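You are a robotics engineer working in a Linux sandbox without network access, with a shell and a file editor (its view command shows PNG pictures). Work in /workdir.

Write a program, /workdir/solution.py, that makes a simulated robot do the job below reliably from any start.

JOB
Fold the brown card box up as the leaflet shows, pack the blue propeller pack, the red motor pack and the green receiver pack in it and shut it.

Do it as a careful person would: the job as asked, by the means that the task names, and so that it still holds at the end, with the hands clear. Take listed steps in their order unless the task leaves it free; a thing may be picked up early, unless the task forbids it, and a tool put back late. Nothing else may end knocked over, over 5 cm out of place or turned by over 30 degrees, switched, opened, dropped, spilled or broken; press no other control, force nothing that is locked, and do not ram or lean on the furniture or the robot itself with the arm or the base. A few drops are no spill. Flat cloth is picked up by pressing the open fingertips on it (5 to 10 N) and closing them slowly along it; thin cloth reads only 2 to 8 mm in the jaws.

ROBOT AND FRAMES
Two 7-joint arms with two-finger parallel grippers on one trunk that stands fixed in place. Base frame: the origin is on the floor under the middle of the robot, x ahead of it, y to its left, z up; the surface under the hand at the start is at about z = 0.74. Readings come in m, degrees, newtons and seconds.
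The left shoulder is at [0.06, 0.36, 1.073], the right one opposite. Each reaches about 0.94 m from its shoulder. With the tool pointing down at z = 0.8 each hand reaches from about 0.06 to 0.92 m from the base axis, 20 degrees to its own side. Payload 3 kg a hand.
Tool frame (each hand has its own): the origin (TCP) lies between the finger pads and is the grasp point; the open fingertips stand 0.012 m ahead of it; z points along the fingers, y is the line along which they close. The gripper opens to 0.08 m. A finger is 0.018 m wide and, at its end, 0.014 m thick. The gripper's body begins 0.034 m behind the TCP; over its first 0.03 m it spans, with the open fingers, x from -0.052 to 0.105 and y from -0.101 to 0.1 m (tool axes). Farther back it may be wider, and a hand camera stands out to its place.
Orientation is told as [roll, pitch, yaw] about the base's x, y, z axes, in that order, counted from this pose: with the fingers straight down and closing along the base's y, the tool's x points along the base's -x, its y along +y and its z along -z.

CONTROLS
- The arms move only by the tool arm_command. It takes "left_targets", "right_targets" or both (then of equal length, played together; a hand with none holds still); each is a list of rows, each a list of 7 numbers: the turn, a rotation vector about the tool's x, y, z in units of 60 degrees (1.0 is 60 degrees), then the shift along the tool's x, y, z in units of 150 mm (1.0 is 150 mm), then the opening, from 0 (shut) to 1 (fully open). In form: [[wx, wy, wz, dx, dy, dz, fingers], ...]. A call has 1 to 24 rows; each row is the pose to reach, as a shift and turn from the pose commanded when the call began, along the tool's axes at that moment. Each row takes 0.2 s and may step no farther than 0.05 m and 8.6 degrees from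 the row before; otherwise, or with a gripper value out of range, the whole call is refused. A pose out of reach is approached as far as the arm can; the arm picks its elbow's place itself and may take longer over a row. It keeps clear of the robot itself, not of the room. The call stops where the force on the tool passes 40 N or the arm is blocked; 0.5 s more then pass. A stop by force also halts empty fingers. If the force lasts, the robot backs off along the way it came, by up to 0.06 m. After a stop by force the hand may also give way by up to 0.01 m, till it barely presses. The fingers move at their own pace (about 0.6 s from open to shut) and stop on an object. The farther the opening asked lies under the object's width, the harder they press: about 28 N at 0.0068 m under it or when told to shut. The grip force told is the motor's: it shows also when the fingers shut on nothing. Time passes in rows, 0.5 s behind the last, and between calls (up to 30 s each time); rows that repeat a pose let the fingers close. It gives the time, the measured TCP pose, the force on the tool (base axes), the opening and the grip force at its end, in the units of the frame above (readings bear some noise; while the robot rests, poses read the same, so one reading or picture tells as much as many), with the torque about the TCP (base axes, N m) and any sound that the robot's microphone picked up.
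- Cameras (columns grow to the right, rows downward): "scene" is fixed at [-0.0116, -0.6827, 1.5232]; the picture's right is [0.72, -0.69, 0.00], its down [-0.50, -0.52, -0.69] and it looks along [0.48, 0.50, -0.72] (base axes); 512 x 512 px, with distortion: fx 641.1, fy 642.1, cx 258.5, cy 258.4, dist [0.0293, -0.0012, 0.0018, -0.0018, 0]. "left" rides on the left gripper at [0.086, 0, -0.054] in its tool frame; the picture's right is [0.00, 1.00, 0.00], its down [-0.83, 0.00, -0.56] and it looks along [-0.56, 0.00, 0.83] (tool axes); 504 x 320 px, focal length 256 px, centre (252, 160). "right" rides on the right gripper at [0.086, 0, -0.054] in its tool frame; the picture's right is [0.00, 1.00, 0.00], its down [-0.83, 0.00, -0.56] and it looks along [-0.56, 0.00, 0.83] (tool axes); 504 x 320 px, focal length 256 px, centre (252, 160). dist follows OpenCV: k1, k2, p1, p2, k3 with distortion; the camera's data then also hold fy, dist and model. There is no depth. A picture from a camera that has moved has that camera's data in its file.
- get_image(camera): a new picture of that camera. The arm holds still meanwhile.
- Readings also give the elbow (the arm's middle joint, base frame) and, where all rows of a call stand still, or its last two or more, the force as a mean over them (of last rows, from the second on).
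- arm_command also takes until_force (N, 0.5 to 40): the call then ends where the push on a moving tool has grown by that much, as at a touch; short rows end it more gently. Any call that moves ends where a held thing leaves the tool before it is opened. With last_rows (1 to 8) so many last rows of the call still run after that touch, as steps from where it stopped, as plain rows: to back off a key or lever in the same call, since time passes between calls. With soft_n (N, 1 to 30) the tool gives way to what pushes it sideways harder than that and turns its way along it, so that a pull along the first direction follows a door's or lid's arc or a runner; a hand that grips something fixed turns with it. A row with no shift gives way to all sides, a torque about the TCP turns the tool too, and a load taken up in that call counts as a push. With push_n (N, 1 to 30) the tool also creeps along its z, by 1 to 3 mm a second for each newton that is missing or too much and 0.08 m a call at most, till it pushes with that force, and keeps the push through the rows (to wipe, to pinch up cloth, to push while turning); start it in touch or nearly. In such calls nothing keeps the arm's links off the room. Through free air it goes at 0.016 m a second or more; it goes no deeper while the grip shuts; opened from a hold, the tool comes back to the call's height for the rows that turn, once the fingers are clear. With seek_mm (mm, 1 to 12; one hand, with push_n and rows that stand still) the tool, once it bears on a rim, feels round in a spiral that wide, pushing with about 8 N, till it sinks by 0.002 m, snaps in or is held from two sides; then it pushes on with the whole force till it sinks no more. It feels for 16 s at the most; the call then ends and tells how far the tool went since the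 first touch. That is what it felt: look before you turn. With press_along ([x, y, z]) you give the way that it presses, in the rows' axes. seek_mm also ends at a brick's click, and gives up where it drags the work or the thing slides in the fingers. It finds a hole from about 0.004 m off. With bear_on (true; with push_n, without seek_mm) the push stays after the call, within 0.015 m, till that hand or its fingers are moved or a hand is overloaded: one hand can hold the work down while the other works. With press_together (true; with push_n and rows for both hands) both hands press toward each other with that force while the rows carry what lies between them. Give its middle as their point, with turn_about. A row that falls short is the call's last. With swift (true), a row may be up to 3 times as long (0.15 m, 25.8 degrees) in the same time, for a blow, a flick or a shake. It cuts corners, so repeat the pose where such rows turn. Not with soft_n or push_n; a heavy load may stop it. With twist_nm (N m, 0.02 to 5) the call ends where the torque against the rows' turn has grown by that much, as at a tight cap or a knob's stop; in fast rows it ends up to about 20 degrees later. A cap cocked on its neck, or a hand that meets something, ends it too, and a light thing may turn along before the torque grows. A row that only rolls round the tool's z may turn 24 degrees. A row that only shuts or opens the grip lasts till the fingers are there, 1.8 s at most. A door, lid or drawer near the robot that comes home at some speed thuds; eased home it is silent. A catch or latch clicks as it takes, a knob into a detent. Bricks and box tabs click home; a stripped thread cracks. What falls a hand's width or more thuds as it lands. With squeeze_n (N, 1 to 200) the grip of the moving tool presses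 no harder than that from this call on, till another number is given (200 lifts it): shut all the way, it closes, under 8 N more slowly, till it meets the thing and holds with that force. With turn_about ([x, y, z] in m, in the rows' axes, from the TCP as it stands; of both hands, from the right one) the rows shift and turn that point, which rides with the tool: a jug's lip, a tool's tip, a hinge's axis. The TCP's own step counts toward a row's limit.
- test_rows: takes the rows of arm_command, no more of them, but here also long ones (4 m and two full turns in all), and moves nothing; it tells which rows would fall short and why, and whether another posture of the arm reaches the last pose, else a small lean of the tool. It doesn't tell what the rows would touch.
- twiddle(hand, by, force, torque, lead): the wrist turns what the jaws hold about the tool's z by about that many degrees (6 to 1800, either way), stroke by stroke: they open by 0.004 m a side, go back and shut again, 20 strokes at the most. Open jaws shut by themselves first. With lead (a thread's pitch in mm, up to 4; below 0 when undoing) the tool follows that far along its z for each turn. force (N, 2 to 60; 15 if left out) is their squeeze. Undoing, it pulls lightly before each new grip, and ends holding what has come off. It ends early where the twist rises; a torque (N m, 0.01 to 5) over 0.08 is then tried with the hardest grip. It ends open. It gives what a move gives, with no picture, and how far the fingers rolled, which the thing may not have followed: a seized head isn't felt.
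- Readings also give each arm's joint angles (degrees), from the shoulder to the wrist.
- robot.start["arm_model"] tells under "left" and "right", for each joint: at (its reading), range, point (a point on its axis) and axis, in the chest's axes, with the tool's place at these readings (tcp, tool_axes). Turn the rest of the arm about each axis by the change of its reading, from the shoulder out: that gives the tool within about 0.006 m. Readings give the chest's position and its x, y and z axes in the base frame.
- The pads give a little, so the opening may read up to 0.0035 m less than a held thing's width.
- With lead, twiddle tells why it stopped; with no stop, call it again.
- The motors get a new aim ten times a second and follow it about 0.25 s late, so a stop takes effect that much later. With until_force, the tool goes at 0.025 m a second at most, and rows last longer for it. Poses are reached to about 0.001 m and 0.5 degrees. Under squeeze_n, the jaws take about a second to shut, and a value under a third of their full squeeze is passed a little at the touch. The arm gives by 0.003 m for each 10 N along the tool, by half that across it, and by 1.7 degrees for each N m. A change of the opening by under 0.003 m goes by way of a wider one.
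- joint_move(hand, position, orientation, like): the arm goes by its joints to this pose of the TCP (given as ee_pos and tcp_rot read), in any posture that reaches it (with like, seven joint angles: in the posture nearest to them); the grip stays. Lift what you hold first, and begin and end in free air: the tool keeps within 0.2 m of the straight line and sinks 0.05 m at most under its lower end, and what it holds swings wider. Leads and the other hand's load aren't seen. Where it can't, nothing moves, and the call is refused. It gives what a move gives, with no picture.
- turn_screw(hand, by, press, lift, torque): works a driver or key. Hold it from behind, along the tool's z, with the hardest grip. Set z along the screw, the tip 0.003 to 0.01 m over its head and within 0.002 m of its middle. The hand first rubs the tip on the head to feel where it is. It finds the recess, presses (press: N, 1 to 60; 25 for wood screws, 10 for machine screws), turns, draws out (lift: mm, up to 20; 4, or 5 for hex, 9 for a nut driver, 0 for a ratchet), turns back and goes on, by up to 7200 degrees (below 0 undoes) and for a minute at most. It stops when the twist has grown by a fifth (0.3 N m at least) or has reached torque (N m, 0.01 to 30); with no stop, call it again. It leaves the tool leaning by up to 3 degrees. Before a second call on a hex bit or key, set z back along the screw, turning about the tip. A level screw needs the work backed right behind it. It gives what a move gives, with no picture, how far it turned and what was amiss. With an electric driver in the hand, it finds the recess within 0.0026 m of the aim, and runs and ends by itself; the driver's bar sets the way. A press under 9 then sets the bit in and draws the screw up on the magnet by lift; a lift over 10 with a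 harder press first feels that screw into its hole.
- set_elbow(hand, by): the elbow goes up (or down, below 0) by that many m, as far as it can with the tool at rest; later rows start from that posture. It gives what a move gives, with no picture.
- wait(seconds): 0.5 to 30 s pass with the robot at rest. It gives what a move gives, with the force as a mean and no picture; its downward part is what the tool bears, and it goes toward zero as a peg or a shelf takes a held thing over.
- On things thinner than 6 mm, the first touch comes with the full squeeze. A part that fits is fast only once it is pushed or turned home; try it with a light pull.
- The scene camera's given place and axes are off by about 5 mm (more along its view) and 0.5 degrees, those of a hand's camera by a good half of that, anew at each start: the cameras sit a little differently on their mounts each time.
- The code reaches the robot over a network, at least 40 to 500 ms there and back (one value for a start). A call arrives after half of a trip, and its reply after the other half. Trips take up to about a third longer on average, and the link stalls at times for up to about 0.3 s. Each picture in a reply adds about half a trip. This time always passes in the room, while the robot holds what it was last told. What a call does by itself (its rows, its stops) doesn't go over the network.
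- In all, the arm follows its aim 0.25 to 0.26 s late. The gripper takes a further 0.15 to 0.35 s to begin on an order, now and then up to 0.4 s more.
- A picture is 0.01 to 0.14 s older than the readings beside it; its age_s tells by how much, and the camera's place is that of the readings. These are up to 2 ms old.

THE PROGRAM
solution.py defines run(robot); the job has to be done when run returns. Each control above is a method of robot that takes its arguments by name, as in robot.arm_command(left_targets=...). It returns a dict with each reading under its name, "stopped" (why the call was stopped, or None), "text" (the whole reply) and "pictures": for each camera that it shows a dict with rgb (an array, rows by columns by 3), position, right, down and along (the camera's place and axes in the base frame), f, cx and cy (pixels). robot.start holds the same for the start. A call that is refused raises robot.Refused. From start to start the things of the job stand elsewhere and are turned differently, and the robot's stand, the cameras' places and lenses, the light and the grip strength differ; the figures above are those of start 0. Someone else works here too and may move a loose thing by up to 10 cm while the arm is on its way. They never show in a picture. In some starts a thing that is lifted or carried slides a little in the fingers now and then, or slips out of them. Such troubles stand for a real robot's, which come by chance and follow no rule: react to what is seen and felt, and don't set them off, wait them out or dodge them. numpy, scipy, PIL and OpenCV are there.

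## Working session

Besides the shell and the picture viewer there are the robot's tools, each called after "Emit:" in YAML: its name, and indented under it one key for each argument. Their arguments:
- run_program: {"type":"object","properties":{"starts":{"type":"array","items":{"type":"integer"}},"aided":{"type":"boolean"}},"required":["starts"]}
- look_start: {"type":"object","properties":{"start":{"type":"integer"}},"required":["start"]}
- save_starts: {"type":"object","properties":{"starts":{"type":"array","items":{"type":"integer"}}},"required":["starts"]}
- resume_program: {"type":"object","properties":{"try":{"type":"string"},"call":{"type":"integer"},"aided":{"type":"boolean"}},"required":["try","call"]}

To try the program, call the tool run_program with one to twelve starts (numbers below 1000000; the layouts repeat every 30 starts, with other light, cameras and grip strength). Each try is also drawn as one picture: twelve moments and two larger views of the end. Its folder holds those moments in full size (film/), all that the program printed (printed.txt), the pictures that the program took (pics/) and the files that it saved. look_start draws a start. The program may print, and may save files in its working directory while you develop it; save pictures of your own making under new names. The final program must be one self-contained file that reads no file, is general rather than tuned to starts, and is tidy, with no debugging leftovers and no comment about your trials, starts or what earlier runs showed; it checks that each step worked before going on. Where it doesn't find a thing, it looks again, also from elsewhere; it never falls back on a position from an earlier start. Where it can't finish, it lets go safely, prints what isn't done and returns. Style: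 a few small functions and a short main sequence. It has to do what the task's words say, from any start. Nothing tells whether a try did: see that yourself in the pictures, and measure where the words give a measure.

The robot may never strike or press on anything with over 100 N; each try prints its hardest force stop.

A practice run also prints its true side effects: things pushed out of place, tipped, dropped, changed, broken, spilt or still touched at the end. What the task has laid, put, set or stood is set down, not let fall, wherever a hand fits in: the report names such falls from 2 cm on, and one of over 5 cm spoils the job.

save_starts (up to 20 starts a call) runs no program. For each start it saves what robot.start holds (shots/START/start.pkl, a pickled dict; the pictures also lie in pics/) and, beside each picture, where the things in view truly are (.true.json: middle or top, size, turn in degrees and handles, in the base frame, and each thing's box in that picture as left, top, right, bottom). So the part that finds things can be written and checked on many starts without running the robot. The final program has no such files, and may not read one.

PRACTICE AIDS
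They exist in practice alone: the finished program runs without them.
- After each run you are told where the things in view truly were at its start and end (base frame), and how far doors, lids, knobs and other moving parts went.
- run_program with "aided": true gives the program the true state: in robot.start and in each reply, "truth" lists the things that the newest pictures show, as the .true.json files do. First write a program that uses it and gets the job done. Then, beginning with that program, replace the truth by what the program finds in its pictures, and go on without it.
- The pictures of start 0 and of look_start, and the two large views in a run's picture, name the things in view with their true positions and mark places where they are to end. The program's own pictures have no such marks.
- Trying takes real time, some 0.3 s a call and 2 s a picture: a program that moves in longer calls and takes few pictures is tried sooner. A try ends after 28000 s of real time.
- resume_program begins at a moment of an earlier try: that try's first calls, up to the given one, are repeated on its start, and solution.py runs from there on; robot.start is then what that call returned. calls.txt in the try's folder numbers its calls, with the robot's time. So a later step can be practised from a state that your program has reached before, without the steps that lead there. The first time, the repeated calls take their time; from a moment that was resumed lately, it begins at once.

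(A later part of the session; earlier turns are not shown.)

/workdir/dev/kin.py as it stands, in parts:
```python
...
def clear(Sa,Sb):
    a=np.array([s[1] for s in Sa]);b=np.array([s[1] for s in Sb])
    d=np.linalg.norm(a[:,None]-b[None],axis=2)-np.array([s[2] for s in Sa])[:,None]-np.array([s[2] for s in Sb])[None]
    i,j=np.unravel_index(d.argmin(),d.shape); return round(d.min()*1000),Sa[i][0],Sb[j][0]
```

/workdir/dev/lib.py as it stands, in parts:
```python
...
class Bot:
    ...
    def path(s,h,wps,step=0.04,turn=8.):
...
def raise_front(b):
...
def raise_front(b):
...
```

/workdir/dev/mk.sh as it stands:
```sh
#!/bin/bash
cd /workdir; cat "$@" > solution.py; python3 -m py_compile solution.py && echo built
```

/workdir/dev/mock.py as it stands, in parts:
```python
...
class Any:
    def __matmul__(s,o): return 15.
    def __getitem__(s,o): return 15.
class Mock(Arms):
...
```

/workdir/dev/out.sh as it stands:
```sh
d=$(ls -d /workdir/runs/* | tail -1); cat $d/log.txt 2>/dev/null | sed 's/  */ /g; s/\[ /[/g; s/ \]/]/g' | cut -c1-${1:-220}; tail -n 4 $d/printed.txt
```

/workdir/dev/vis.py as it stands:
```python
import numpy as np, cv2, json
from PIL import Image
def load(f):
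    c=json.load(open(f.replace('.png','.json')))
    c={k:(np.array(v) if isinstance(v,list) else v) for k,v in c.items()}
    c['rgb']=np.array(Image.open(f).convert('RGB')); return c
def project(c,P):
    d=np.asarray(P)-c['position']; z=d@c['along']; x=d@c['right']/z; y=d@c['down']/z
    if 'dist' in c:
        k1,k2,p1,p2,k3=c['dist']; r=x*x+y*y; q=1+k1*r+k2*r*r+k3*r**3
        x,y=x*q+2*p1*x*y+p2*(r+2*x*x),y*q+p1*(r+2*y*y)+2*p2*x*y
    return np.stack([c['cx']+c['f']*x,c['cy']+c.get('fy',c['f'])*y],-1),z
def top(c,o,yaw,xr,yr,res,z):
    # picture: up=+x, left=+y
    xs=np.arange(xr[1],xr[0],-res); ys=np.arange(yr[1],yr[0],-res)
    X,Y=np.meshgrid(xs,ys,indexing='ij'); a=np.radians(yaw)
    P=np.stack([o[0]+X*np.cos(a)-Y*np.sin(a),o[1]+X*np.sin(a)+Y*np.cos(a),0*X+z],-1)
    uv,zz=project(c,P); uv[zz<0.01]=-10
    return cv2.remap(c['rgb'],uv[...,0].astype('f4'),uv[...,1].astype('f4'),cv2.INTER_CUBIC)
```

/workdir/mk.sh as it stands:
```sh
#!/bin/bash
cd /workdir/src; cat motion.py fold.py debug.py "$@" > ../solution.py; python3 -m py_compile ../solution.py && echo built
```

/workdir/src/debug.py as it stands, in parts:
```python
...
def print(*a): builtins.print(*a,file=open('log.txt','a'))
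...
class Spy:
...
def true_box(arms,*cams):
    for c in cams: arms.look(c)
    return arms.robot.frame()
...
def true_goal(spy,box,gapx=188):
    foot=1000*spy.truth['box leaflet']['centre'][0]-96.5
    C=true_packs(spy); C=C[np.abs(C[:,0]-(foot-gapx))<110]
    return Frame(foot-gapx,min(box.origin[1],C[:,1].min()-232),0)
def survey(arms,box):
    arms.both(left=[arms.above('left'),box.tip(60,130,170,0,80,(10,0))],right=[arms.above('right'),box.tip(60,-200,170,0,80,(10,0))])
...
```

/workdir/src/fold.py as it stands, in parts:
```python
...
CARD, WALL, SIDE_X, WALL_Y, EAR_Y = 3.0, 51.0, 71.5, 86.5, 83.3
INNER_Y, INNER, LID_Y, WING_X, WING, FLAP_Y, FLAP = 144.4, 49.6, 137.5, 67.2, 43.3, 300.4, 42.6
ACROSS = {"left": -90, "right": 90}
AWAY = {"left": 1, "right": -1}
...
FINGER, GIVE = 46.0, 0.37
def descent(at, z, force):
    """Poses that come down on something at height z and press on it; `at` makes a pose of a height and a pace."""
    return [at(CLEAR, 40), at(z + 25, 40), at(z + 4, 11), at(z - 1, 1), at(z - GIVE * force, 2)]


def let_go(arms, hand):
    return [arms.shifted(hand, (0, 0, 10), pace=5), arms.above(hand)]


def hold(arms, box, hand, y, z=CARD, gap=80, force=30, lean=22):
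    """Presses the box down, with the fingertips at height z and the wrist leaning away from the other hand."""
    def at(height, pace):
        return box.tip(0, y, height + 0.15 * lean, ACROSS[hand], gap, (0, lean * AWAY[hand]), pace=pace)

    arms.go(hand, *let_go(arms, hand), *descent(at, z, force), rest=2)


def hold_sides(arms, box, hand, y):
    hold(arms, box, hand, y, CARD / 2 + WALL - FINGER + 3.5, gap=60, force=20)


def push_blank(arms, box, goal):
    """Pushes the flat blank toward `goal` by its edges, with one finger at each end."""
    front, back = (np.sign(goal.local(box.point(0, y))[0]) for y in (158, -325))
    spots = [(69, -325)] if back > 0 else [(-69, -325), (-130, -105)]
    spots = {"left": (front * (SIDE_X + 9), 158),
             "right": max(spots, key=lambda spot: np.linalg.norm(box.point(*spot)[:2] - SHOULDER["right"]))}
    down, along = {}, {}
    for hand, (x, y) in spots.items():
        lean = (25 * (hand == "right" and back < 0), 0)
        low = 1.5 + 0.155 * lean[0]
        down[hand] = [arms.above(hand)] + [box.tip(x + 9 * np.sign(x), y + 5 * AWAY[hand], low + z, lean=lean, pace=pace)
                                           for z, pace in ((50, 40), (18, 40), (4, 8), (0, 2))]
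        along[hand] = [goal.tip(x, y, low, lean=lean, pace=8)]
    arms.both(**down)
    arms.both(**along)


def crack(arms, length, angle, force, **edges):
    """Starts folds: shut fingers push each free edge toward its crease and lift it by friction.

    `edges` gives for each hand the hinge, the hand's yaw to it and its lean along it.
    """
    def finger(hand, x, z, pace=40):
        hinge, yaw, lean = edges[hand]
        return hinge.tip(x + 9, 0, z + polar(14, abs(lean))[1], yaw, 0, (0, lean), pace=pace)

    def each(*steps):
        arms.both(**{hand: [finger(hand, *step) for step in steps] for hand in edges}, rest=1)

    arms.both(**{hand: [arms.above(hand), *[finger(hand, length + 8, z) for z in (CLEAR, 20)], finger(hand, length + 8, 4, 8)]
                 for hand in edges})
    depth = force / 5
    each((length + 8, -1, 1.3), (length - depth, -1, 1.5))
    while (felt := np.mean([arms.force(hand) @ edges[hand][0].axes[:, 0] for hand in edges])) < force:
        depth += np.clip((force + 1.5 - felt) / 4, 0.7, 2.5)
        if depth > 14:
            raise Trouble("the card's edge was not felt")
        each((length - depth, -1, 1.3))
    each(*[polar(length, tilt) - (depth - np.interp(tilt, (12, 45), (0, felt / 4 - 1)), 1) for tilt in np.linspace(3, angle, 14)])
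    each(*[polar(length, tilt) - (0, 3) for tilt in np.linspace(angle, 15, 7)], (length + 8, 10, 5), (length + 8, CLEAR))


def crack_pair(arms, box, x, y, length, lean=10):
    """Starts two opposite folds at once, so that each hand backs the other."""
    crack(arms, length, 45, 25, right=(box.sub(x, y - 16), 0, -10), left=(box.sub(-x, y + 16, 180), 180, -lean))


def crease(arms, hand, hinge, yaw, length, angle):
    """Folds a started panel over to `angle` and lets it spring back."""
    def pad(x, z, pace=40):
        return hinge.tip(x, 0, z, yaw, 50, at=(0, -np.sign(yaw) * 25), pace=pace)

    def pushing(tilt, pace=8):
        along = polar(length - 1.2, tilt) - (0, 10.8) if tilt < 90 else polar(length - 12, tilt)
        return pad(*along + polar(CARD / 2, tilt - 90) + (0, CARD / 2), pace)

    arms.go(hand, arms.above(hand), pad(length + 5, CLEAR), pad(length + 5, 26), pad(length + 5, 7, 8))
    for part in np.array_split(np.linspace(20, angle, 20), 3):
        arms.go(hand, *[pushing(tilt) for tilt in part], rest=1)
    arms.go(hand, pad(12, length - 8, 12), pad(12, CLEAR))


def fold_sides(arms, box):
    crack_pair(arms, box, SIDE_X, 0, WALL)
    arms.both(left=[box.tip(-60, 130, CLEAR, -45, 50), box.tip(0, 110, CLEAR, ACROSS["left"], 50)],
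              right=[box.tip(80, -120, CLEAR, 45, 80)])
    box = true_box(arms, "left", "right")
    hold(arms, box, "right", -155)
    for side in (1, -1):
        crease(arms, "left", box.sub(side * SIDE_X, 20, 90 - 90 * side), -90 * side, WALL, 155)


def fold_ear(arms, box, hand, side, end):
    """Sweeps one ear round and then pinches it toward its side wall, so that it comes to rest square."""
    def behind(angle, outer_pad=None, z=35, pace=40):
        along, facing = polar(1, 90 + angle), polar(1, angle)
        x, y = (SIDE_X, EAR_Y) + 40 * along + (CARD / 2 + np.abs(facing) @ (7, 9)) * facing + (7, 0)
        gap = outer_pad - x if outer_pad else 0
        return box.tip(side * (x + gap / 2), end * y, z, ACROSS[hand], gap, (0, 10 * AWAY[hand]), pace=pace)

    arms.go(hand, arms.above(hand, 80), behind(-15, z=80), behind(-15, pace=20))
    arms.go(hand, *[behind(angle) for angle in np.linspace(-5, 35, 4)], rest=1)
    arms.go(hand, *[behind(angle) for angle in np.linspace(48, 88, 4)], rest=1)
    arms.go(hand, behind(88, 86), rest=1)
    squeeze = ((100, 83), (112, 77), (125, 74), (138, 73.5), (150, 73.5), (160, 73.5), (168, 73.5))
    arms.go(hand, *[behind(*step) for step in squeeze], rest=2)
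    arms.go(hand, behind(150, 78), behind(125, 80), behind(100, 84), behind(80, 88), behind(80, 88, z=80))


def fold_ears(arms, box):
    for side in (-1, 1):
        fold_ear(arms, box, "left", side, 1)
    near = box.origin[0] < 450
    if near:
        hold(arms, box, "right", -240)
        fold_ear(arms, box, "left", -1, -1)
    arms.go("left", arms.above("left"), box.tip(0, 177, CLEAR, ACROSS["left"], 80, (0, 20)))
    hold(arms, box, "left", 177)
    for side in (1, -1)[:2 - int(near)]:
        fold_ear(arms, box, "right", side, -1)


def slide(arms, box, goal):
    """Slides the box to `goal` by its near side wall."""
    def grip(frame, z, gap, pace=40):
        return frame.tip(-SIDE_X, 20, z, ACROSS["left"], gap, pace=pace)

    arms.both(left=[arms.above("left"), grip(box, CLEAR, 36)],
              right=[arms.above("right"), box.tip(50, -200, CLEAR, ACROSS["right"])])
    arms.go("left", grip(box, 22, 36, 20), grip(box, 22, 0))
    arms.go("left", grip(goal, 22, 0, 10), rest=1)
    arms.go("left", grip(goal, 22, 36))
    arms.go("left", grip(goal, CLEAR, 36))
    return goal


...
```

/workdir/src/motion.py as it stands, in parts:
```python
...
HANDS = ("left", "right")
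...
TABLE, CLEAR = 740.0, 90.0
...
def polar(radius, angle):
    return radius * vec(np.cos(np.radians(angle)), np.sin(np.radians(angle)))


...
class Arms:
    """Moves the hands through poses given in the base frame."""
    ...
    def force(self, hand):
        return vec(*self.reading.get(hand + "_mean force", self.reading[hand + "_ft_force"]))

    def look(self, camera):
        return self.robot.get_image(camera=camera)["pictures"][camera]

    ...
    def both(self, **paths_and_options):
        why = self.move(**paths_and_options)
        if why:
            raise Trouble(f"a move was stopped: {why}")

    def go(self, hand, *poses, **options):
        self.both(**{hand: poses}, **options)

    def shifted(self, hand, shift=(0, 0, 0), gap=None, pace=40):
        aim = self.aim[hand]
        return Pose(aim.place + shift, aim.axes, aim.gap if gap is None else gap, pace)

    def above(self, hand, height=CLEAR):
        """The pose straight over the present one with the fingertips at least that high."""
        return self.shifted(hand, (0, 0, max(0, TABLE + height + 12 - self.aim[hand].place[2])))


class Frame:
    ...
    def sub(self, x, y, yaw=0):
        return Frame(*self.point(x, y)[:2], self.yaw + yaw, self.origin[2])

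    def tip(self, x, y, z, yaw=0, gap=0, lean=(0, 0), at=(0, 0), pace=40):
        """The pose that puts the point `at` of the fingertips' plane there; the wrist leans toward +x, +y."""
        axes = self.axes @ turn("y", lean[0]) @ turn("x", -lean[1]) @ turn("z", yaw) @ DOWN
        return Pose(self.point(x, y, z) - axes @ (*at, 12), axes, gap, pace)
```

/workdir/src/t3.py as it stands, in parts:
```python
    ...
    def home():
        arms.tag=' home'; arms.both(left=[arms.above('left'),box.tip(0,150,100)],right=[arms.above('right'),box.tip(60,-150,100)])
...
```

```bash
cd /workdir; bash dev/out.sh
```

```text
[1] true_box:329 look right 
[2] true_box:329 look left 
frame [416.4 -137.4 740.] -0.3
[3] crack:188 L[-139.6 17.7 5.5] g0.2/27 F[0 -1 0] R[137.4 -12.8 5.1] g0.0/26 F[0 0 -1] b[0 0 0]0 
[4] crack:191 L[-130.9 15.5 1.] g0.2/26 F[-8 1 2] R[131.1 -18.1 2.5] g0.0/27 F[11 -2 2] b[0 -2 0]-2 
[5] crack:196 L[-131.3 15.5 1.] g0.2/26 F[-16 1 4] R[130.2 -19.1 2.8] g0.0/26 F[16 -2 0] b[0 -3 0]-2 
[6] crack:196 L[-131.3 15.5 0.9] g0.2/26 F[-21 3 7] R[130.1 -19.3 4.4] g0.0/27 F[19 -3 1] b[0 -3 0]-2 
[7] crack:196 L[-131.4 15.5 0.8] g0.2/26 F[-23 3 7] R[129.8 -19.8 4.6] g0.0/26 F[22 -4 1] b[0 -3 0]-2 rs=-1 
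[8] crack:196 L[-131.5 15.7 0.9] g0.2/27 F[-27 3 6] R[129.5 -20.2 5.1] g0.0/27 F[26 -3 1] b[0 -3 0]-2 ls=2 rs=-1 
[9] crack:197 L[-114.3 16. 37.9] g0.2/27 F[-10 3 5] R[113.6 -19.2 40.1] g0.0/27 F[10 -2 5] b[2 -2 0]-3 ls=47 rs=45 
[10] crack:198 L[-141.3 13.6 90.1] g0.2/27 F[0 -1 0] R[139.6 -18.2 91.2] g0.0/27 F[0 0 0] b[0 -2 0]-2 ls=15 rs=14 
[11] fold_sides:223 L[1.2 111.3 92.] g49.9/0 F[-1 0 0] R[80.3 -120.1 90.9] g80.0/0 F[0 0 1] b[0 -2 0]-2 ls=15 rs=14 
[12] true_box:329 look left ls=15 rs=14
[13] true_box:329 look right ls=15 rs=14
frame [415.9 -138.6 740.] -2.0
[14] hold:152 R[0.2 -154.3 6.] g80.0/0 F[-3 3 28] b[0 0 0]0 
[15] hold:152 R[0.2 -154.4 5.9] g80.0/0 F[-5 3 34] b[0 0 0]0 
[16] crease:215 L[101.8 21.1 7.] g49.9/0 F[-1 0 0] rF[-3 0 34] b[0 0 0]0 ls=15 
[17] crease:217 L[74.4 20.5 36.1] g50.7/4 F[7 -1 3] rF[-3 1 33] b[0 0 0]0 ls=57 
[18] crease:217 L[35.9 20.1 40.2] g50.2/2 F[3 1 3] rF[-3 0 34] b[0 0 0]0 ls=107 rs=14 
[19] crease:217 L[17.2 20. 26.1] g50.8/4 F[8 2 13] rF[-3 1 33] b[0 0 0]0 lfe=-6 lbe=-6 ls=140 rs=14 
[20] crease:218 L[58.5 20.3 88.] g49.7/0 F[0 0 0] rF[-3 0 33] b[0 0 0]0 ls=73 
[21] crease:215 L[-103. 20. 9.2] g49.7/0 F[0 1 1] rF[-4 1 35] b[0 0 0]0 rs=14 
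[22] crease:217 L[-73.5 19.5 35.1] g51.0/4 F[-8 2 3] rF[-1 2 33] b[2 0 0]0 ls=73 rs=56 
[23] crease:217 L[-34.7 18.8 38.4] g50.4/2 F[-3 -1 2] rF[-1 2 33] b[2 0 0]0 ls=73 rs=106 
[24] crease:217 L[-15.1 19.5 25.4] g51.5/6 F[-11 5 16] rF[1 2 31] b[2 0 0]0 ls=73 rs=141 rfe=-7 rbe=-7 
[25] crease:218 L[-56.6 20.2 90.8] g50.1/0 F[0 1 1] rF[-1 2 32] b[2 0 0]0 ls=73 rs=74 
[26] run:353 look right ls=73 rs=74
[27] run:353 look scene ls=73 rs=74
[28] run:354 L[-56.7 20.2 90.8] g50.1/0 F[0 0 0] rF[-1 2 33] b[2 0 0]0 ls=73 rs=74 
[29] true_box:329 look left ls=73 rs=74
frame [418.1 -139.3 740.] -2.5
[30] fold_ear:239 L[-100.5 118.5 35.2] g0.0/25 F[-1 0 0] rF[-1 3 33] b[0 0 0]1 l=1 bw=-1 rs=73 rfe=1 
[31] fold_ear:240 L[-66.7 122.8 33.5] g0.0/26 F[-2 -1 0] rF[-1 2 33] b[0 0 0]1 bw=-1 rs=94 rfe=29 
[32] fold_ear:241 L[-39.3 108.4 35.9] g0.0/25 F[0 1 1] rF[-1 -2 8] b[28 -24 0]-7 fw=-2 rs=80 rfe=19 ['stops so far: 1, the hardest at 40 N', 'stopped in row 5 (left hand): the force on the tool passed its limit at 40 N (
    ~~~~~~~~~^^^^^^^^^^^^^^^^^^^^^^^^^^^^
  File "solution.py", line 93, in both
    raise Trouble(f"a move was stopped: {why}")
<run_path>.Trouble: a move was stopped: stopped in row 5 (left hand): the force on the tool passed its limit at 40 N (the readings are from after the stop); the commanded pose is now the measured one
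```

```bash
cd /workdir; cat parts.py | head -40; ls runs/057_start5/pics; python3 - <<'EOF'
import sys; sys.path.insert(0,'dev')
from vis import *
import glob
fs=sorted(glob.glob('runs/057_start5/pics/*.png')); print(fs)
c=load([f for f in fs if 'left' in f][1]); c2=load([f for f in fs if 'right' in f][1])
A=[top(k,(0.4164,-0.1374),-0.3,(-0.15,0.15),(-0.36,0.22),0.0006,0.743) for k in(c,c2)]
Image.fromarray(np.vstack(A)).save('/tmp/a.png')
EOF
```

```text
import json,glob,numpy as np
al={}
for s in range(30):
    for c in ['scene','left','right']:
        for t in json.load(open(f'/workdir/shots/{s}/pics/000_{c}.true.json'))['things']:
            al.setdefault(s,{})[t['name']]=t
acc={}
for s,a in al.items():
    b=a['brown card box']; c=np.array(b['centre']); 
    y=np.radians(b['yaw'])
    R=np.array([[np.cos(y),-np.sin(y),0],[np.sin(y),np.cos(y),0],[0,0,1]])
    for n,t in a.items():
        if 'pivot' in t:
            d=acc.setdefault(n,{})
            for k in ['centre','pivot']: d.setdefault(k,[]).append(R.T@(np.array(t[k])-c))
            d.setdefault('axis',[]).append(R.T@np.array(t['axis']))
            if 'handles' in t: d.setdefault('handle',[]).append(R.T@(np.array(t['handles'][0])-c))
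            d.setdefault('so',[]).append(t['shut_open']+[t['now']])
np.set_printoptions(precision=1,suppress=True)
for n,d in acc.items():
    print(n[15:].ljust(16),len(d['so']),{k:(np.mean(v,0)*(1000 if k not in('so','axis') else 1)) for k,v in d.items()})
for s in al:
    a=al[s]
    print(s,[(a[n]['centre'][:2],a[n]['yaw']) for n in ['brown card box','box leaflet'] if n in a],[(n[:1],a[n]['centre'][:2],a[n]['yaw']) for n in a if 'pack' in n], [(n,a[n]['centre']) for n in a if 'carton' in n or 'switch' in n][:2])
012_left.json
012_left.png
013_right.json
013_right.png
014_left.json
014_left.png
027_left.json
027_left.png
028_right.json
028_right.png
046_right.json
046_right.png
047_scene.json
047_scene.png
049_left.json
049_left.png
['runs/057_start5/pics/012_left.png', 'runs/057_start5/pics/013_right.png', 'runs/057_start5/pics/014_left.png', 'runs/057_start5/pics/027_left.png', 'runs/057_start5/pics/028_right.png', 'runs/057_start5/pics/046_right.png', 'runs/057_start5/pics/047_scene.png', 'runs/057_start5/pics/049_left.png']
```

View /tmp/a.png

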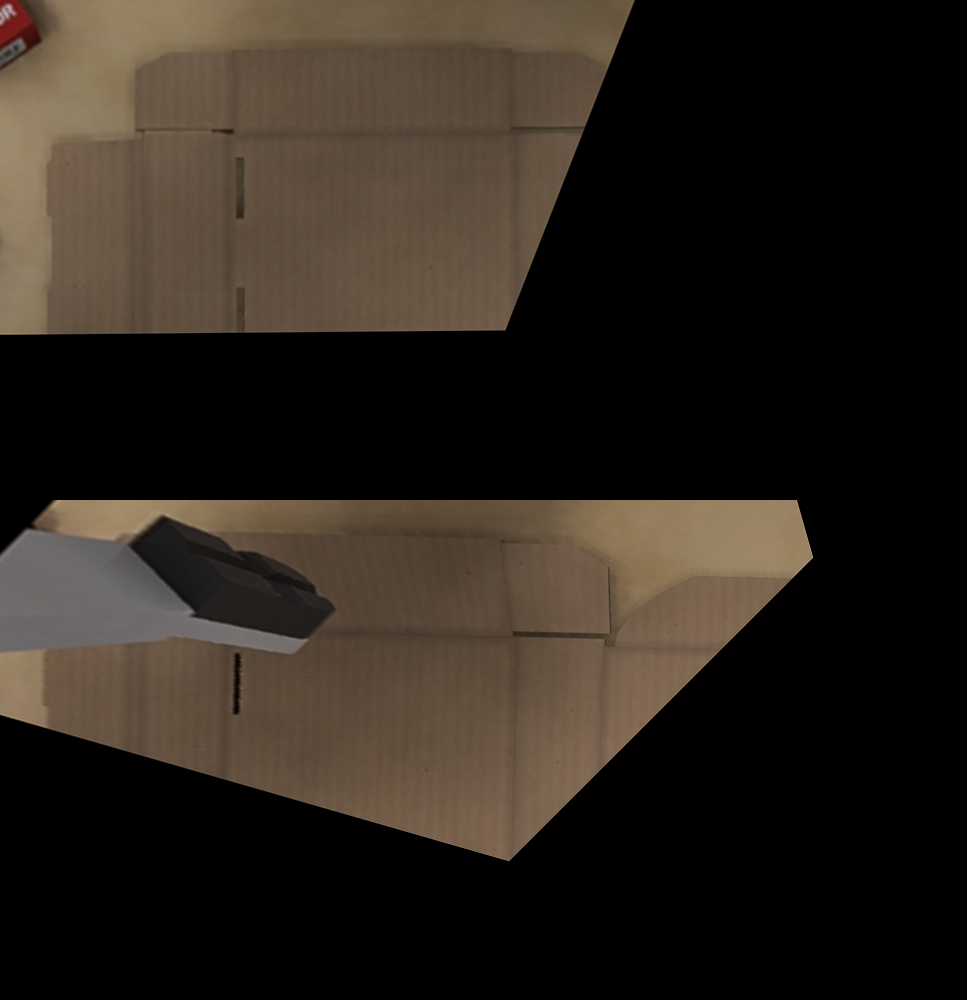

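```bash
cd /workdir; python3 - <<'EOF'
s=open('src/fold.py').read()
a=s.index('def fold_ear('); b=s.index('def fold_ears(')
s=s[:a]+'''def fold_ear(arms, box, hand, side, end):
    """Sweeps one ear round and then pinches it toward its side wall, so that it comes to rest square."""
    def jaws(x, y, gap, z=35, pace=40):
        return box.tip(side * (x + 7 + gap / 2), end * y, z, ACROSS[hand], gap, (0, 10 * AWAY[hand]), pace=pace)

    def behind(angle, outer_pad=None, z=35):
        hinge, radius = np.interp(angle, (110, 124), (78, SIDE_X)), np.interp(angle, (45, 88), (48, 40))
        along, facing = polar(1, 90 + angle), polar(1, angle)
        x, y = (hinge, EAR_Y) + radius * along + (CARD / 2 + np.abs(facing) @ (7, 9)) * facing
        return jaws(x, y, outer_pad - x - 7 if outer_pad else 0, z)

    start = [arms.above(hand, 80), jaws(110, 131, 0, 80), jaws(110, 131, 0, pace=20), jaws(90, 131, 0, pace=10)]
    arms.go(hand, *start, *[behind(angle) for angle in np.linspace(5, 35, 3)], rest=1)
    arms.go(hand, *[behind(angle) for angle in np.linspace(48, 88, 4)], behind(88, 104), rest=2)
    squeeze = ((100, 104), (110, 100), (116, 86), (124, 78), (138, 75), (150, 74), (160, 74), (168, 74))
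    arms.go(hand, *[behind(*step) for step in squeeze], rest=2)
    arms.go(hand, behind(150, 78), behind(130, 88), behind(110, 100), behind(82, 104), behind(82, 104, z=85))


'''+s[b:]
s=s.replace("WALL, 155)","WALL, 124)").replace("np.array_split(np.linspace(20, angle, 20), 3)","np.array_split(np.arange(angle, 16, -8)[::-1], 2)")
open('src/fold.py','w').write(s)
EOF
cat > src/t2.py <<'EOF'
def run(robot):
    arms=Arms(Spy(robot)); box = true_box(arms, "left", "right")
    hold(arms, box, "right", -155)
    for side in (1, -1):
        crease(arms, "left", box.sub(side * SIDE_X, 20, 90 - 90 * side), -90 * side, WALL, 124)
    box=true_box(arms,'left')
    fold_ears(arms,box)
    arms.look('left'); arms.look('scene')
EOF
./mk.sh t2.py; cat runs/057_start5/calls.txt | cut -c1-100 | sed -n '17,24p'
```

```text
built
17 30.8 s arm_command
18 34.1 s arm_command
19 37.4 s arm_command
20 37.8 s get_image
21 38.4 s get_image
22 44.2 s arm_command
23 45.7 s arm_command
24 48.6 s arm_command
```

Emit:
resume_program:
  try: "057_start5"
  call: 19
  aided: true

```text
start 5: the program crashed; ended at 86 s after 20 calls; force stops 1, the hardest at 40 N; side effects: spares box lid is still touched; spares box left side is still touched; spares box left front ear is still touched; picture: runs/058_start5/film.png
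truly, at the start (base frame, m): brown card box middle [0.473, -0.14, 0.741], turned 179.0 degrees; blue propeller pack middle [0.391, 0.129, 0.749], turned -26.0 degrees; brown card box inside top [0.473, -0.141, 0.743], turned 179.0 degrees; red motor pack middle [0.551, 0.09, 0.75], turned -56.0 degrees; green receiver pack middle [0.579, 0.172, 0.748], turned -29.0 degrees; box leaflet middle [0.699, -0.17, 0.873], turned -90.0 degrees; brown card box left side middle [0.57, -0.14, 0.741], turned to -0.0 degrees (shut 90.0, open 0.0); brown card box left back ear middle [0.569, -0.252, 0.741], turned to 0.0 degrees (shut 90.0, open 0.0); brown card box back wall middle [0.472, -0.252, 0.741], turned to -0.0 degrees (shut 90.0, open 0.0); brown card box left front ear middle [0.571, -0.028, 0.741], turned to -0.0 degrees (shut 90.0, open 0.0); brown card box left lid wing middle [0.558, -0.363, 0.741], turned to 0.0 degrees (shut 90.0, open 0.0); brown card box front wall middle [0.474, -0.027, 0.741], turned to -0.0 degrees (shut 90.0, open 0.0); brown card box lid middle [0.471, -0.359, 0.741], turned to 0.0 degrees (shut 90.0, open 0.0); brown card box right side middle [0.376, -0.139, 0.741], turned to -0.0 degrees (shut 90.0, open 0.0); brown card box right back ear middle [0.375, -0.25, 0.741], turned to 0.0 degrees (shut 90.0, open 0.0); brown card box wall top middle [0.474, 0.002, 0.741], turned to -0.0 degrees (shut 90.0, open 0.0)
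truly, at the end (base frame, m): brown card box middle [0.401, -0.14, 0.742], turned -178.0 degrees; blue propeller pack middle [0.391, 0.129, 0.749], turned -26.0 degrees; brown card box inside top [0.401, -0.141, 0.743], turned -178.0 degrees; red motor pack middle [0.551, 0.09, 0.75], turned -56.0 degrees; green receiver pack middle [0.579, 0.172, 0.748], turned -29.0 degrees; brown card box left front ear middle [0.473, -0.083, 0.767], turned to 172.0 degrees (shut 90.0, open 0.0); brown card box back wall middle [0.406, -0.252, 0.742], turned to 0.0 degrees (shut 90.0, open 0.0); brown card box left side middle [0.479, -0.137, 0.766], turned to 74.4 degrees (shut 90.0, open 0.0); brown card box lid middle [0.41, -0.359, 0.741], turned to 0.1 degrees (shut 90.0, open 0.0); brown card box left back ear middle [0.484, -0.248, 0.766], turned to 0.0 degrees (shut 90.0, open 0.0); brown card box right back ear middle [0.321, -0.255, 0.763], turned to 0.0 degrees (shut 90.0, open 0.0); brown card box left lid wing middle [0.497, -0.359, 0.742], turned to 0.4 degrees (shut 90.0, open 0.0); brown card box front wall middle [0.397, -0.027, 0.742], turned to 0.1 degrees (shut 90.0, open 0.0); brown card box right lid wing middle [0.323, -0.366, 0.742], turned to 0.5 degrees (shut 90.0, open 0.0); brown card box wall top middle [0.395, 0.001, 0.742], turned to -0.0 degrees (shut 90.0, open 0.0); brown card box right front ear middle [0.338, -0.059, 0.779], turned to 89.1 degrees (shut 90.0, open 0.0)
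truly, parts that move: brown card box left side turns from 90 (shut) to 0 (open) degrees: -0 at the start, -0 to 118.2 on the way, 74.4 at the end; brown card box left back ear turns from 90 (shut) to 0 (open) degrees: 0 at the start, 0 to 0 on the way, 0 at the end; brown card box back wall turns from 90 (shut) to 0 (open) degrees: -0 at the start, -0.9 to 0.1 on the way, 0 at the end; brown card box left front ear turns from 90 (shut) to 0 (open) degrees: -0 at the start, -0 to 172 on the way, 172 at the end; brown card box left lid wing turns from 90 (shut) to 0 (open) degrees: 0 at the start, 0 to 0.4 on the way, 0.4 at the end; brown card box front wall turns from 90 (shut) to 0 (open) degrees: -0 at the start, -0.1 to 0.2 on the way, 0.1 at the end; brown card box lid turns from 90 (shut) to 0 (open) degrees: 0 at the start, 0 to 0.8 on the way, 0.1 at the end; brown card box right side turns from 90 (shut) to 0 (open) degrees: -0 at the start, -0.2 to 116.1 on the way, 59.2 at the end
Traceback (most recent call last):
  File "solution.py", line 358, in run
    fold_ears(arms,box)
    ~~~~~~~~~^^^^^^^^^^
  File "solution.py", line 252, in fold_ears
    fold_ear(arms, box, "left", side, 1)
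    ~~~~~~~~^^^^^^^^^^^^^^^^^^^^^^^^^^^^
  File "solution.py", line 246, in fold_ear
    arms.go(hand, *[behind(*step) for step in squeeze], rest=2)
    ~~~~~~~^^^^^^^^^^^^^^^^^^^^^^^^^^^^^^^^^^^^^^^^^^^^^^^^^^^^
  File "solution.py", line 96, in go
    self.both(**{hand: poses}, **options)
    ~~~~~~~~~^^^^^^^^^^^^^^^^^^^^^^^^^^^^
  File "solution.py", line 93, in both
    raise Trouble(f"a move was stopped: {why}")
<run_path>.Trouble: a move was stopped: stopped in row 8 (right hand): the force on the tool passed its limit at 40 N (the readings are from after the stop); the commanded pose is now the measured one
```

```bash
cd /workdir; bash dev/out.sh
```

```text
[1] true_box:331 look left ls=15 rs=14
[2] true_box:331 look right ls=15 rs=14
frame [415.6 -138.7 740.] -1.8
[3] hold:152 R[-0.5 -155. 6.1] g79.6/0 F[-5 2 30] b[0 0 0]-0 
[4] hold:152 R[-0.5 -155. 6.1] g79.6/0 F[-4 1 33] b[0 0 0]-0 
[5] crease:215 L[101.8 20.4 8.1] g49.8/0 F[0 0 0] rF[-4 1 32] b[0 0 0]-0 ls=15 
[6] crease:217 L[69.6 19.9 39.7] g50.7/3 F[6 0 3] rF[-4 1 33] b[0 0 -1]-0 ls=64 
[7] crease:217 L[28.3 19.4 37.8] g50.3/1 F[2 1 2] rF[-4 1 34] b[-1 0 -1]-0 ls=118 rs=14 
[8] crease:218 L[59.2 19.3 88.4] g50.0/0 F[-1 0 -1] rF[-4 0 34] b[-1 0 0]-0 ls=60 
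[9] crease:215 L[-101.7 19.6 9.3] g50.0/0 F[-1 1 0] rF[-4 0 33] b[0 0 0]-0 rs=14 
[10] crease:217 L[-71.3 20.5 38.3] g51.1/4 F[-7 3 4] rF[-1 0 32] b[2 0 -1]-0 ls=60 rs=58 
[11] crease:217 L[-28.7 18.7 35.9] g50.4/1 F[-2 -1 3] rF[-2 0 32] b[2 0 -1]-0 ls=60 rs=116 
[12] crease:218 L[-61.5 20.4 88.5] g49.8/0 F[0 0 -1] rF[-1 -1 32] b[2 0 0]-0 ls=60 rs=59 
[13] true_box:331 look left ls=60 rs=59
frame [417.7 -139.3 740.] -2.2
[14] fold_ear:243 L[-65.5 129.4 37.2] g0.0/25 F[-1 0 0] rF[-2 2 32] b[0 0 0]0 rfe=37 rs=79 
[15] fold_ear:244 L[-76.1 96. 35.9] g58.9/0 F[-1 1 0] rF[-2 2 32] b[0 0 0]0 rfe=88 rs=59 
[16] fold_ear:246 L[-68.6 46.5 33.8] g12.6/1 F[-1 1 0] rF[-2 2 33] b[0 0 0]0 rfe=169 rs=87 
[17] fold_ear:247 L[-74.7 100.8 84.4] g57.7/0 F[1 0 0] rF[1 0 30] b[0 0 0]0 rfe=89 rs=59 
[18] fold_ear:243 L[68. 129.9 35.] g0.1/27 F[1 0 0] rF[0 0 31] b[0 0 0]0 lfe=33 ls=80 
[19] fold_ear:244 L[76.8 95.5 36.9] g59.0/0 F[1 0 0] rF[-1 0 32] b[0 0 0]0 lfe=88 ls=61 
[20] fold_ear:246 L[60.1 57.1 33.2] g12.7/2 F[1 -1 0] rF[-2 0 11] b[-16 -1 0]4 rfe=89 lfe=172 ls=75 ['stops so far: 1, the hardest at 40 N', 'stopped in row 8 (right hand): the force on the tool passed its limit at 40 N 
    ~~~~~~~~~^^^^^^^^^^^^^^^^^^^^^^^^^^^^
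  File "solution.py", line 93, in both
    raise Trouble(f"a move was stopped: {why}")
<run_path>.Trouble: a move was stopped: stopped in row 8 (right hand): the force on the tool passed its limit at 40 N (the readings are from after the stop); the commanded pose is now the measured one
```

```bash
cd /workdir; python3 - <<'EOF'
s=open('src/fold.py').read()
a=s.index('def fold_ear('); b=s.index('def fold_ears(')
s=s[:a]+'''def fold_ear(arms, box, hand, side, end):
    """Sweeps one ear round and then pinches it toward its side wall, so that it comes to rest square."""
    def jaws(x, y, gap, z=35, pace=40):
        return box.tip(side * x, end * y, z, ACROSS[hand], gap, (0, 10 * AWAY[hand]), pace=pace)

    def behind(angle, z=35):
        hinge, radius = np.interp(angle, (110, 130), (78, SIDE_X)), np.interp(angle, (25, 70), (48, 40))
        along, facing = polar(1, 90 + angle), polar(1, angle)
        x, y = (hinge, EAR_Y) + radius * along + (CARD / 2 + np.abs(facing) @ (7, 9)) * facing
        gap = np.interp(angle, (35, 88, 108, 128, 145, 165), (0, 60, 60, 46, 33, 20))
        return jaws(x + 7 + gap / 2, y, gap, z)

    start = [arms.above(hand, 80), jaws(117, 131, 0, 80), jaws(117, 131, 0, pace=20), jaws(97, 131, 0, pace=10)]
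    arms.go(hand, *start, *map(behind, (5, 20, 35, *np.linspace(41, 88, 9))), rest=2)
    arms.go(hand, *map(behind, np.linspace(94, 160, 12)), jaws(68, 47, 20), rest=2)
    arms.go(hand, jaws(68, 47, 13), rest=3)
    arms.go(hand, *map(behind, np.linspace(155, 85, 8)), behind(85), behind(85, z=85))


'''+s[b:]
s=s.replace('''    arms.go(hand, *let_go(arms, hand), *descent(at, z, force), rest=2)
''','''    arms.go(hand, *let_go(arms, hand), *descent(at, z, force - 4), rest=2)
    arms.go(hand, arms.shifted(hand, (0, 0, GIVE * np.clip(arms.force(hand)[2] - force, -10, 10))), rest=2)
''').replace("gap=80, force=30, lean=22","gap=80, force=28, lean=22")
open('src/fold.py','w').write(s)
EOF
cat > src/t2.py <<'EOF'
def run(robot):
    arms=Arms(Spy(robot)); box = true_box(arms, "left", "right")
    hold(arms, box, "right", -155)
    for side in (1, -1):
        crease(arms, "left", box.sub(side * SIDE_X, 20, 90 - 90 * side), -90 * side, WALL, 130)
    box=true_box(arms,'left')
    fold_ears(arms,box)
    arms.look('left'); arms.look('scene')
EOF
./mk.sh t2.py
```

```text
built
```

Emit:
resume_program:
  try: "057_start5"
  call: 19
  aided: true

```text
start 5: the program ran to its end; ended at 152 s after 40 calls; force stops 0; side effects: spares box inner is still touched; picture: runs/059_start5/film.png
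truly, at the start (base frame, m): brown card box middle [0.473, -0.14, 0.741], turned 179.0 degrees; blue propeller pack middle [0.391, 0.129, 0.749], turned -26.0 degrees; brown card box inside top [0.473, -0.141, 0.743], turned 179.0 degrees; red motor pack middle [0.551, 0.09, 0.75], turned -56.0 degrees; green receiver pack middle [0.579, 0.172, 0.748], turned -29.0 degrees; box leaflet middle [0.699, -0.17, 0.873], turned -90.0 degrees; brown card box left side middle [0.57, -0.14, 0.741], turned to -0.0 degrees (shut 90.0, open 0.0); brown card box left back ear middle [0.569, -0.252, 0.741], turned to 0.0 degrees (shut 90.0, open 0.0); brown card box back wall middle [0.472, -0.252, 0.741], turned to -0.0 degrees (shut 90.0, open 0.0); brown card box left front ear middle [0.571, -0.028, 0.741], turned to -0.0 degrees (shut 90.0, open 0.0); brown card box left lid wing middle [0.558, -0.363, 0.741], turned to 0.0 degrees (shut 90.0, open 0.0); brown card box front wall middle [0.474, -0.027, 0.741], turned to -0.0 degrees (shut 90.0, open 0.0); brown card box lid middle [0.471, -0.359, 0.741], turned to 0.0 degrees (shut 90.0, open 0.0); brown card box right side middle [0.376, -0.139, 0.741], turned to -0.0 degrees (shut 90.0, open 0.0); brown card box right back ear middle [0.375, -0.25, 0.741], turned to 0.0 degrees (shut 90.0, open 0.0); brown card box wall top middle [0.474, 0.002, 0.741], turned to -0.0 degrees (shut 90.0, open 0.0)
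truly, at the end (base frame, m): brown card box middle [0.418, -0.139, 0.742], turned 178.0 degrees; blue propeller pack middle [0.391, 0.129, 0.749], turned -26.0 degrees; brown card box inside top [0.418, -0.141, 0.743], turned 178.0 degrees; red motor pack middle [0.551, 0.09, 0.75], turned -56.0 degrees; green receiver pack middle [0.579, 0.172, 0.748], turned -29.0 degrees; brown card box inner wall middle [0.425, 0.03, 0.741], turned to 0.3 degrees (shut 90.0, open 0.0); brown card box wall top middle [0.423, 0.002, 0.741], turned to -0.2 degrees (shut 90.0, open 0.0); brown card box left back ear middle [0.471, -0.223, 0.777], turned to 93.9 degrees (shut 90.0, open 0.0); brown card box front wall middle [0.422, -0.027, 0.742], turned to -0.2 degrees (shut 90.0, open 0.0); brown card box left front ear middle [0.477, -0.061, 0.777], turned to 94.8 degrees (shut 90.0, open 0.0); brown card box right front ear middle [0.364, -0.057, 0.778], turned to 95.3 degrees (shut 90.0, open 0.0); brown card box back wall middle [0.414, -0.252, 0.742], turned to 0.1 degrees (shut 90.0, open 0.0); brown card box left side middle [0.5, -0.143, 0.765], turned to 64.8 degrees (shut 90.0, open 0.0); brown card box right back ear middle [0.357, -0.218, 0.777], turned to 94.4 degrees (shut 90.0, open 0.0); brown card box left lid wing middle [0.496, -0.365, 0.742], turned to 0.3 degrees (shut 90.0, open 0.0); brown card box lid middle [0.41, -0.359, 0.742], turned to 0.0 degrees (shut 90.0, open 0.0)
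truly, parts that move: brown card box left side turns from 90 (shut) to 0 (open) degrees: -0 at the start, -0 to 126.8 on the way, 64.8 at the end; brown card box left back ear turns from 90 (shut) to 0 (open) degrees: 0 at the start, 0 to 168.3 on the way, 93.9 at the end; brown card box back wall turns from 90 (shut) to 0 (open) degrees: -0 at the start, -0.8 to 0.1 on the way, 0.1 at the end; brown card box left front ear turns from 90 (shut) to 0 (open) degrees: -0 at the start, -0 to 168.2 on the way, 94.8 at the end; brown card box left lid wing turns from 90 (shut) to 0 (open) degrees: 0 at the start, 0 to 0.3 on the way, 0.3 at the end; brown card box front wall turns from 90 (shut) to 0 (open) degrees: -0 at the start, -0.2 to 0.2 on the way, -0.2 at the end; brown card box lid turns from 90 (shut) to 0 (open) degrees: 0 at the start, 0 to 0.6 on the way, 0 at the end; brown card box right side turns from 90 (shut) to 0 (open) degrees: -0 at the start, -0 to 125.1 on the way, 62.9 at the end
```

```bash
cd /workdir; bash dev/out.sh
```

```text
[1] true_box:332 look left ls=15 rs=14
[2] true_box:332 look right ls=15 rs=14
frame [415.6 -138.7 740.] -1.8
[3] hold:152 R[-0.6 -155. 6.2] g80.0/0 F[-5 2 26] b[0 0 0]-0 
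[4] hold:152 R[-0.6 -155. 6.2] g80.0/0 F[-4 2 27] b[0 0 0]-0 
[5] hold:153 R[-0.6 -155.1 6.2] g80.0/0 F[-5 3 30] b[0 0 0]-0 
[6] crease:216 L[103.2 20.1 8.5] g49.8/0 F[1 0 0] rF[-5 3 31] b[0 0 0]-0 ls=15 
[7] crease:218 L[65.2 19.6 41.5] g50.9/3 F[5 0 2] rF[-5 3 30] b[0 0 -1]-0 ls=70 
[8] crease:218 L[23.5 19.3 34.1] g50.3/2 F[3 -1 2] rF[-5 3 30] b[-1 0 -1]-0 ls=127 rs=14 
[9] crease:219 L[58.5 19.9 89.8] g49.9/0 F[1 0 0] rF[-4 3 30] b[-1 0 0]-0 ls=65 
[10] crease:216 L[-102.7 19.3 6.6] g49.9/0 F[0 0 1] rF[-3 1 29] b[0 0 0]-0 rs=14 
[11] crease:218 L[-63.1 18.6 39.3] g50.7/2 F[-5 0 2] rF[-3 1 30] b[2 0 -1]-0 ls=65 rs=69 
[12] crease:218 L[-23.3 18.5 33.8] g50.5/2 F[-4 -2 2] rF[-4 0 30] b[2 0 -1]-0 ls=65 rs=125 
[13] crease:219 L[-57.1 20.3 90.4] g49.9/0 F[0 0 0] rF[-2 0 28] b[2 0 0]-0 ls=65 rs=64 
[14] true_box:332 look left ls=65 rs=64
frame [417.7 -139.3 740.] -2.2
[15] fold_ear:245 L[-76.3 95.1 34.9] g59.9/0 F[0 1 0] rF[-3 1 29] b[0 0 0]0 rfe=88 rs=67 
[16] fold_ear:246 L[-68. 46.3 36.1] g18.8/1 F[-1 0 0] rF[-2 1 29] b[0 0 0]0 rfe=163 rs=85 
[17] fold_ear:247 L[-68.1 46.5 35.9] g13.0/0 F[-1 0 0] rF[-2 1 29] b[0 0 0]0 rfe=168 rs=88 
[18] fold_ear:248 L[-74.8 100.4 85.1] g57.2/0 F[0 0 0] rF[-3 0 30] b[0 0 0]0 rfe=96 rs=64 
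[19] fold_ear:245 L[75.4 92.5 35.7] g60.3/0 F[-1 1 0] rF[-2 0 29] b[0 0 0]0 lfe=92 ls=65 
[20] fold_ear:245 L[75.4 95.2 35.2] g60.3/0 F[0 1 0] rF[-2 0 29] b[0 0 0]0 lfe=88 ls=65 
[21] fold_ear:246 L[68. 46. 34.5] g19.5/0 F[1 0 0] rF[-2 1 29] b[0 0 0]0 rfe=95 lfe=162 ls=85 
[22] fold_ear:247 L[68.1 46.8 34.6] g13.1/1 F[1 0 0] rF[-2 0 29] b[0 0 0]0 rfe=95 lfe=168 ls=88 
[23] fold_ear:248 L[74.1 97.1 87.1] g56.4/0 F[0 0 0] rF[-2 0 30] b[0 0 0]0 lfe=95 ls=64 
[24] hold:152 R[-0.1 -239.8 6.1] g79.6/0 F[-5 3 26] b[0 0 0]0 rfe=95 lfe=95 ls=64 
[25] hold:153 R[-0.1 -239.8 6.1] g79.6/0 F[-5 4 30] b[0 0 0]0 rfe=95 lfe=95 ls=64 
[26] fold_ear:245 L[-71.6 -104.3 34.] g47.0/0 F[0 -1 0] rF[-6 3 28] b[0 0 0]0 rfe=95 lfe=95 ls=64 rs=81 rbe=82 
[27] fold_ear:245 L[-74.7 -95.2 33.7] g60.1/0 F[0 -1 0] rF[-5 3 29] b[0 0 0]0 rfe=95 lfe=95 ls=64 rs=75 rbe=94 
[28] fold_ear:246 L[-67.6 -47.4 33.9] g20.1/1 F[-1 -1 0] rF[-5 4 29] b[0 0 0]0 rfe=95 lfe=95 ls=64 rs=85 rbe=161 
[29] fold_ear:247 L[-67.3 -46.7 33.4] g11.1/1 F[-1 0 0] rF[-5 3 29] b[0 0 0]0 rfe=95 ls=64 rs=90 rbe=170 
[30] fold_ear:248 L[-74.6 -97.6 85.7] g57.2/0 F[0 1 1] rF[-5 4 29] b[0 0 0]0 rfe=95 lfe=95 ls=64 rs=63 rbe=94 
[31] fold_ears:258 L[0.3 175.7 90.8] g80.0/0 F[0 0 -1] rF[-2 4 30] b[0 0 0]0 rfe=95 lfe=95 
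[32] hold:152 L[-0.7 176.8 6.] g80.0/0 F[-5 1 28] rF[-1 3 28] b[0 0 0]0 rfe=95 lfe=95 
[33] hold:153 L[-0.6 176.8 6.] g80.0/0 F[-5 2 27] rF[-1 3 28] b[0 0 0]0 rfe=95 lfe=95 
[34] fold_ear:245 lF[-5 3 28] R[72.2 -100.4 35.3] g53.1/0 F[0 1 2] b[0 0 0]0 lbe=82 rfe=95 lfe=95 ls=71 rbe=94 
[35] fold_ear:245 lF[-6 2 28] R[74.1 -95.6 35.7] g59.8/0 F[0 -1 0] b[0 0 0]0 lbe=87 rfe=95 lfe=95 ls=69 rbe=94 
[36] fold_ear:246 lF[-5 2 28] R[67.4 -47.2 35.1] g20.1/1 F[1 -1 0] b[0 0 0]0 lbe=160 rfe=95 lfe=95 ls=86 rs=63 rbe=94 
[37] fold_ear:247 lF[-5 2 28] R[67.4 -47. 35.1] g12.2/1 F[1 0 0] b[0 0 0]0 lbe=168 rfe=95 lfe=95 ls=90 rs=63 rbe=94 
[38] fold_ear:248 lF[-3 3 27] R[73.3 -98.4 85.6] g56.1/0 F[0 -1 0] b[0 0 0]0 lbe=94 rfe=95 lfe=95 ls=65 rbe=94 
[39] run:360 look left lbe=94 rfe=95 lfe=95 ls=65 rbe=94
[40] run:360 look scene lbe=94 rfe=95 lfe=95 ls=65 rbe=94
```

```bash
cd /workdir; python3 - <<'EOF'
s=open('src/fold.py').read()
s=s.replace('''    arms.go(hand, *map(behind, np.linspace(94, 160, 12)), jaws(68, 47, 20), rest=2)
    arms.go(hand, jaws(68, 47, 13), rest=3)
''','''    arms.go(hand, *map(behind, np.linspace(94, 160, 12)), *[jaws(68, 47, gap) for gap in (20, 20, 15)], rest=2)
''')
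s=s.replace("WALL, 124)","WALL, 130)")
s=s.replace('''(length + 8, 10, 5), (length + 8, CLEAR))
''','''(length + 8, 10, 5))
''')
s=s.replace('''left=(box.sub(-x, y + 16, 180), 180, -lean))
''','''left=(box.sub(-x, y + 16, 180), 180, -lean))
    arms.both(**{hand: [arms.above(hand)] for hand in HANDS})
''')
a=s.index('def hold_sides('); b=s.index('def push_blank(')
s=s[:a]+s[b:]
a=s.index('def slide(')
s=s[:a]+'''def raise_front(arms, box):
    """Stands the front wall up by its far edge and lets it spring back."""
    def finger(y, z, lean=0, pace=8):
        return box.tip(0, y, z, ACROSS["left"], 0, (0, lean), (-9, 0), pace)

    def around(radius, angle, lower=0):
        return finger(*(WALL_Y, CARD / 2 - lower) + polar(radius, angle), np.interp(angle, (25, 55, 116), (0, 15, 28)), 16)

    arms.both(left=let_go(arms, "left"), right=[arms.above("right", 110)])
    hold(arms, box, "right", -35, lean=8)
    crack(arms, INNER, 54, 9, left=(box.sub(0, INNER_Y, 90), 180, 0))
    arms.go("left", finger(199, 7), finger(187, 10), *[around(np.interp(a, (15, 25, 40), (102, 98, 97)), a, 12) for a in range(17, 56, 3)], rest=1)
    arms.go("left", *[around(86, a) for a in range(54, 117, 5)], rest=1)
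    arms.go("left", *[around(90, a) for a in (100, 85, 70, 55)], finger(170, 70, 15, 16), finger(175, CLEAR, 0, 16))


def lock_front(arms, box):
    """Rolls the front wall over the ears and presses its tabs home."""
    def jaws(inner, outer, z):
        return box.tip(0, (inner + outer) / 2, z, 0, outer - inner, pace=8)

    def leading(y, z):
        return jaws(y + 14, y + 74, z)

    arms.both(left=[leading(165, CLEAR)._replace(pace=40)], right=[*let_go(arms, "right")[:1], arms.above("right", 100)])
    hold(arms, box, "right", -81, z=50, force=15, lean=6)
    arms.go("left", leading(143, 80), *[leading(*(WALL_Y, 1.5) + polar(107 - a / 5, a)) for a in range(55, 91, 7)], rest=1)
    arms.go("left", *[leading(*p) for p in ((75, 90), (62, 89), (50, 87), (40, 83), (31, 76), (26, 68), (25, 61), (25, 56))], rest=1)
    for step in ((41.5, 95, 48), (45, 93, 41), (50, 91, 35), (56.5, 90, 30), (64, 89, 28), (71, 89, 28), (77, 89, 28)):
        arms.go("left", jaws(*step), rest=2)
    arms.go("left", jaws(77, 89, 14)._replace(pace=4), rest=1)
    for z in (12, 10, 8, 6, 4, 2):
        arms.go("left", jaws(77, 89, z)._replace(pace=1), rest=2)
        if arms.force("left")[2] > 18:
            break
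    arms.go("left", jaws(69, 97, 14), rest=2)
    arms.go("left", jaws(69, 97, CLEAR)._replace(pace=30))


'''+s[a:]
open('src/fold.py','w').write(s)
EOF
cat > src/t2.py <<'EOF'
def run(robot):
    arms=Arms(Spy(robot)); box = true_box(arms, "left", "right")
    arms.aim['left']=box.tip(0,177,3+3.3-9,-90,80,(0,22))
    raise_front(arms,box)
    box=true_box(arms,'left','scene')
    lock_front(arms,box)
    arms.look('left'); arms.look('scene')
def dry(arms):
    box=true_goal(arms,arms.box); survey(arms,box); arms.log.clear()
    hold(arms,box,'left',177); arms.go('right',box.tip(70,-100,90,90,56)); arms.log.clear()
    raise_front(arms,box); lock_front(arms,box)
EOF
./mk.sh t2.py; sed -i 's/def __matmul__(s,o): return 15./def __matmul__(s,o): return 26./; s/def __getitem__(s,o): return 15./def __getitem__(s,o): return 26./' dev/mock.py; export OMP_NUM_THREADS=1; python3 dev/mock.py t2.py 1 7 11 15 19 21 23 27
```

```text
built
```

```bash
cd /workdir; tail -5 dev/mock.py; sed -i 's/^def print(\*a): builtins.print(\*a,file=open(.log.txt.,.a.))/def print(*a): builtins.print(*a,file=sys.stdout if "mock" in sys.argv[0] else open("log.txt","a"))/' src/debug.py; rm -f log.txt; export OMP_NUM_THREADS=1; python3 dev/mock.py t2.py 1 7 11 15 19 21 23 27; ./mk.sh t2.py; tail -3 runs/059_start5/calls.txt
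```

```text
        line=tag.ljust(34)
        for k,lim in(('arms',30),('joint',4),('leaf',10),('shelf',20)):
            v=sorted((o[1][tag][k][0],o[0],o[1][tag][k][1]) for o in out if tag in o[1]); bad=[x[1] for x in v if x[0]<lim]
            line+=f" {k} {v[0][0]}@{v[0][1]}:{v[0][2]}"+(f" BAD{bad}" if bad else '')
        print(line)
rows 274 calls 31
raise_front                        arms 24@15:hand-l5 BAD[15, 1, 27] joint 13@7:r4 leaf 95@1:rhand shelf 124@7:rl6
raise_front/hold                   arms 69@15:plug-l5 joint 2@15:r4 BAD[15] leaf 97@1:rhand shelf 148@1:rl6
raise_front/crack                  arms 88@15:l6-l5 joint 14@23:l4 leaf 100@1:lhand shelf 193@1:ll7
lock_front                         arms -11@1:l6-l5 BAD[1, 27, 7, 15, 23, 11, 19, 21] joint 3@15:r4 BAD[15] leaf 102@1:rhand shelf 183@1:rl7
lock_front/hold                    arms 85@1:l7-l5 joint 2@7:r4 BAD[7, 15] leaf 123@1:rhand shelf 192@1:rl7
built
57 151.0 s arm_command
58 151.4 s get_image
59 151.9 s get_image
```

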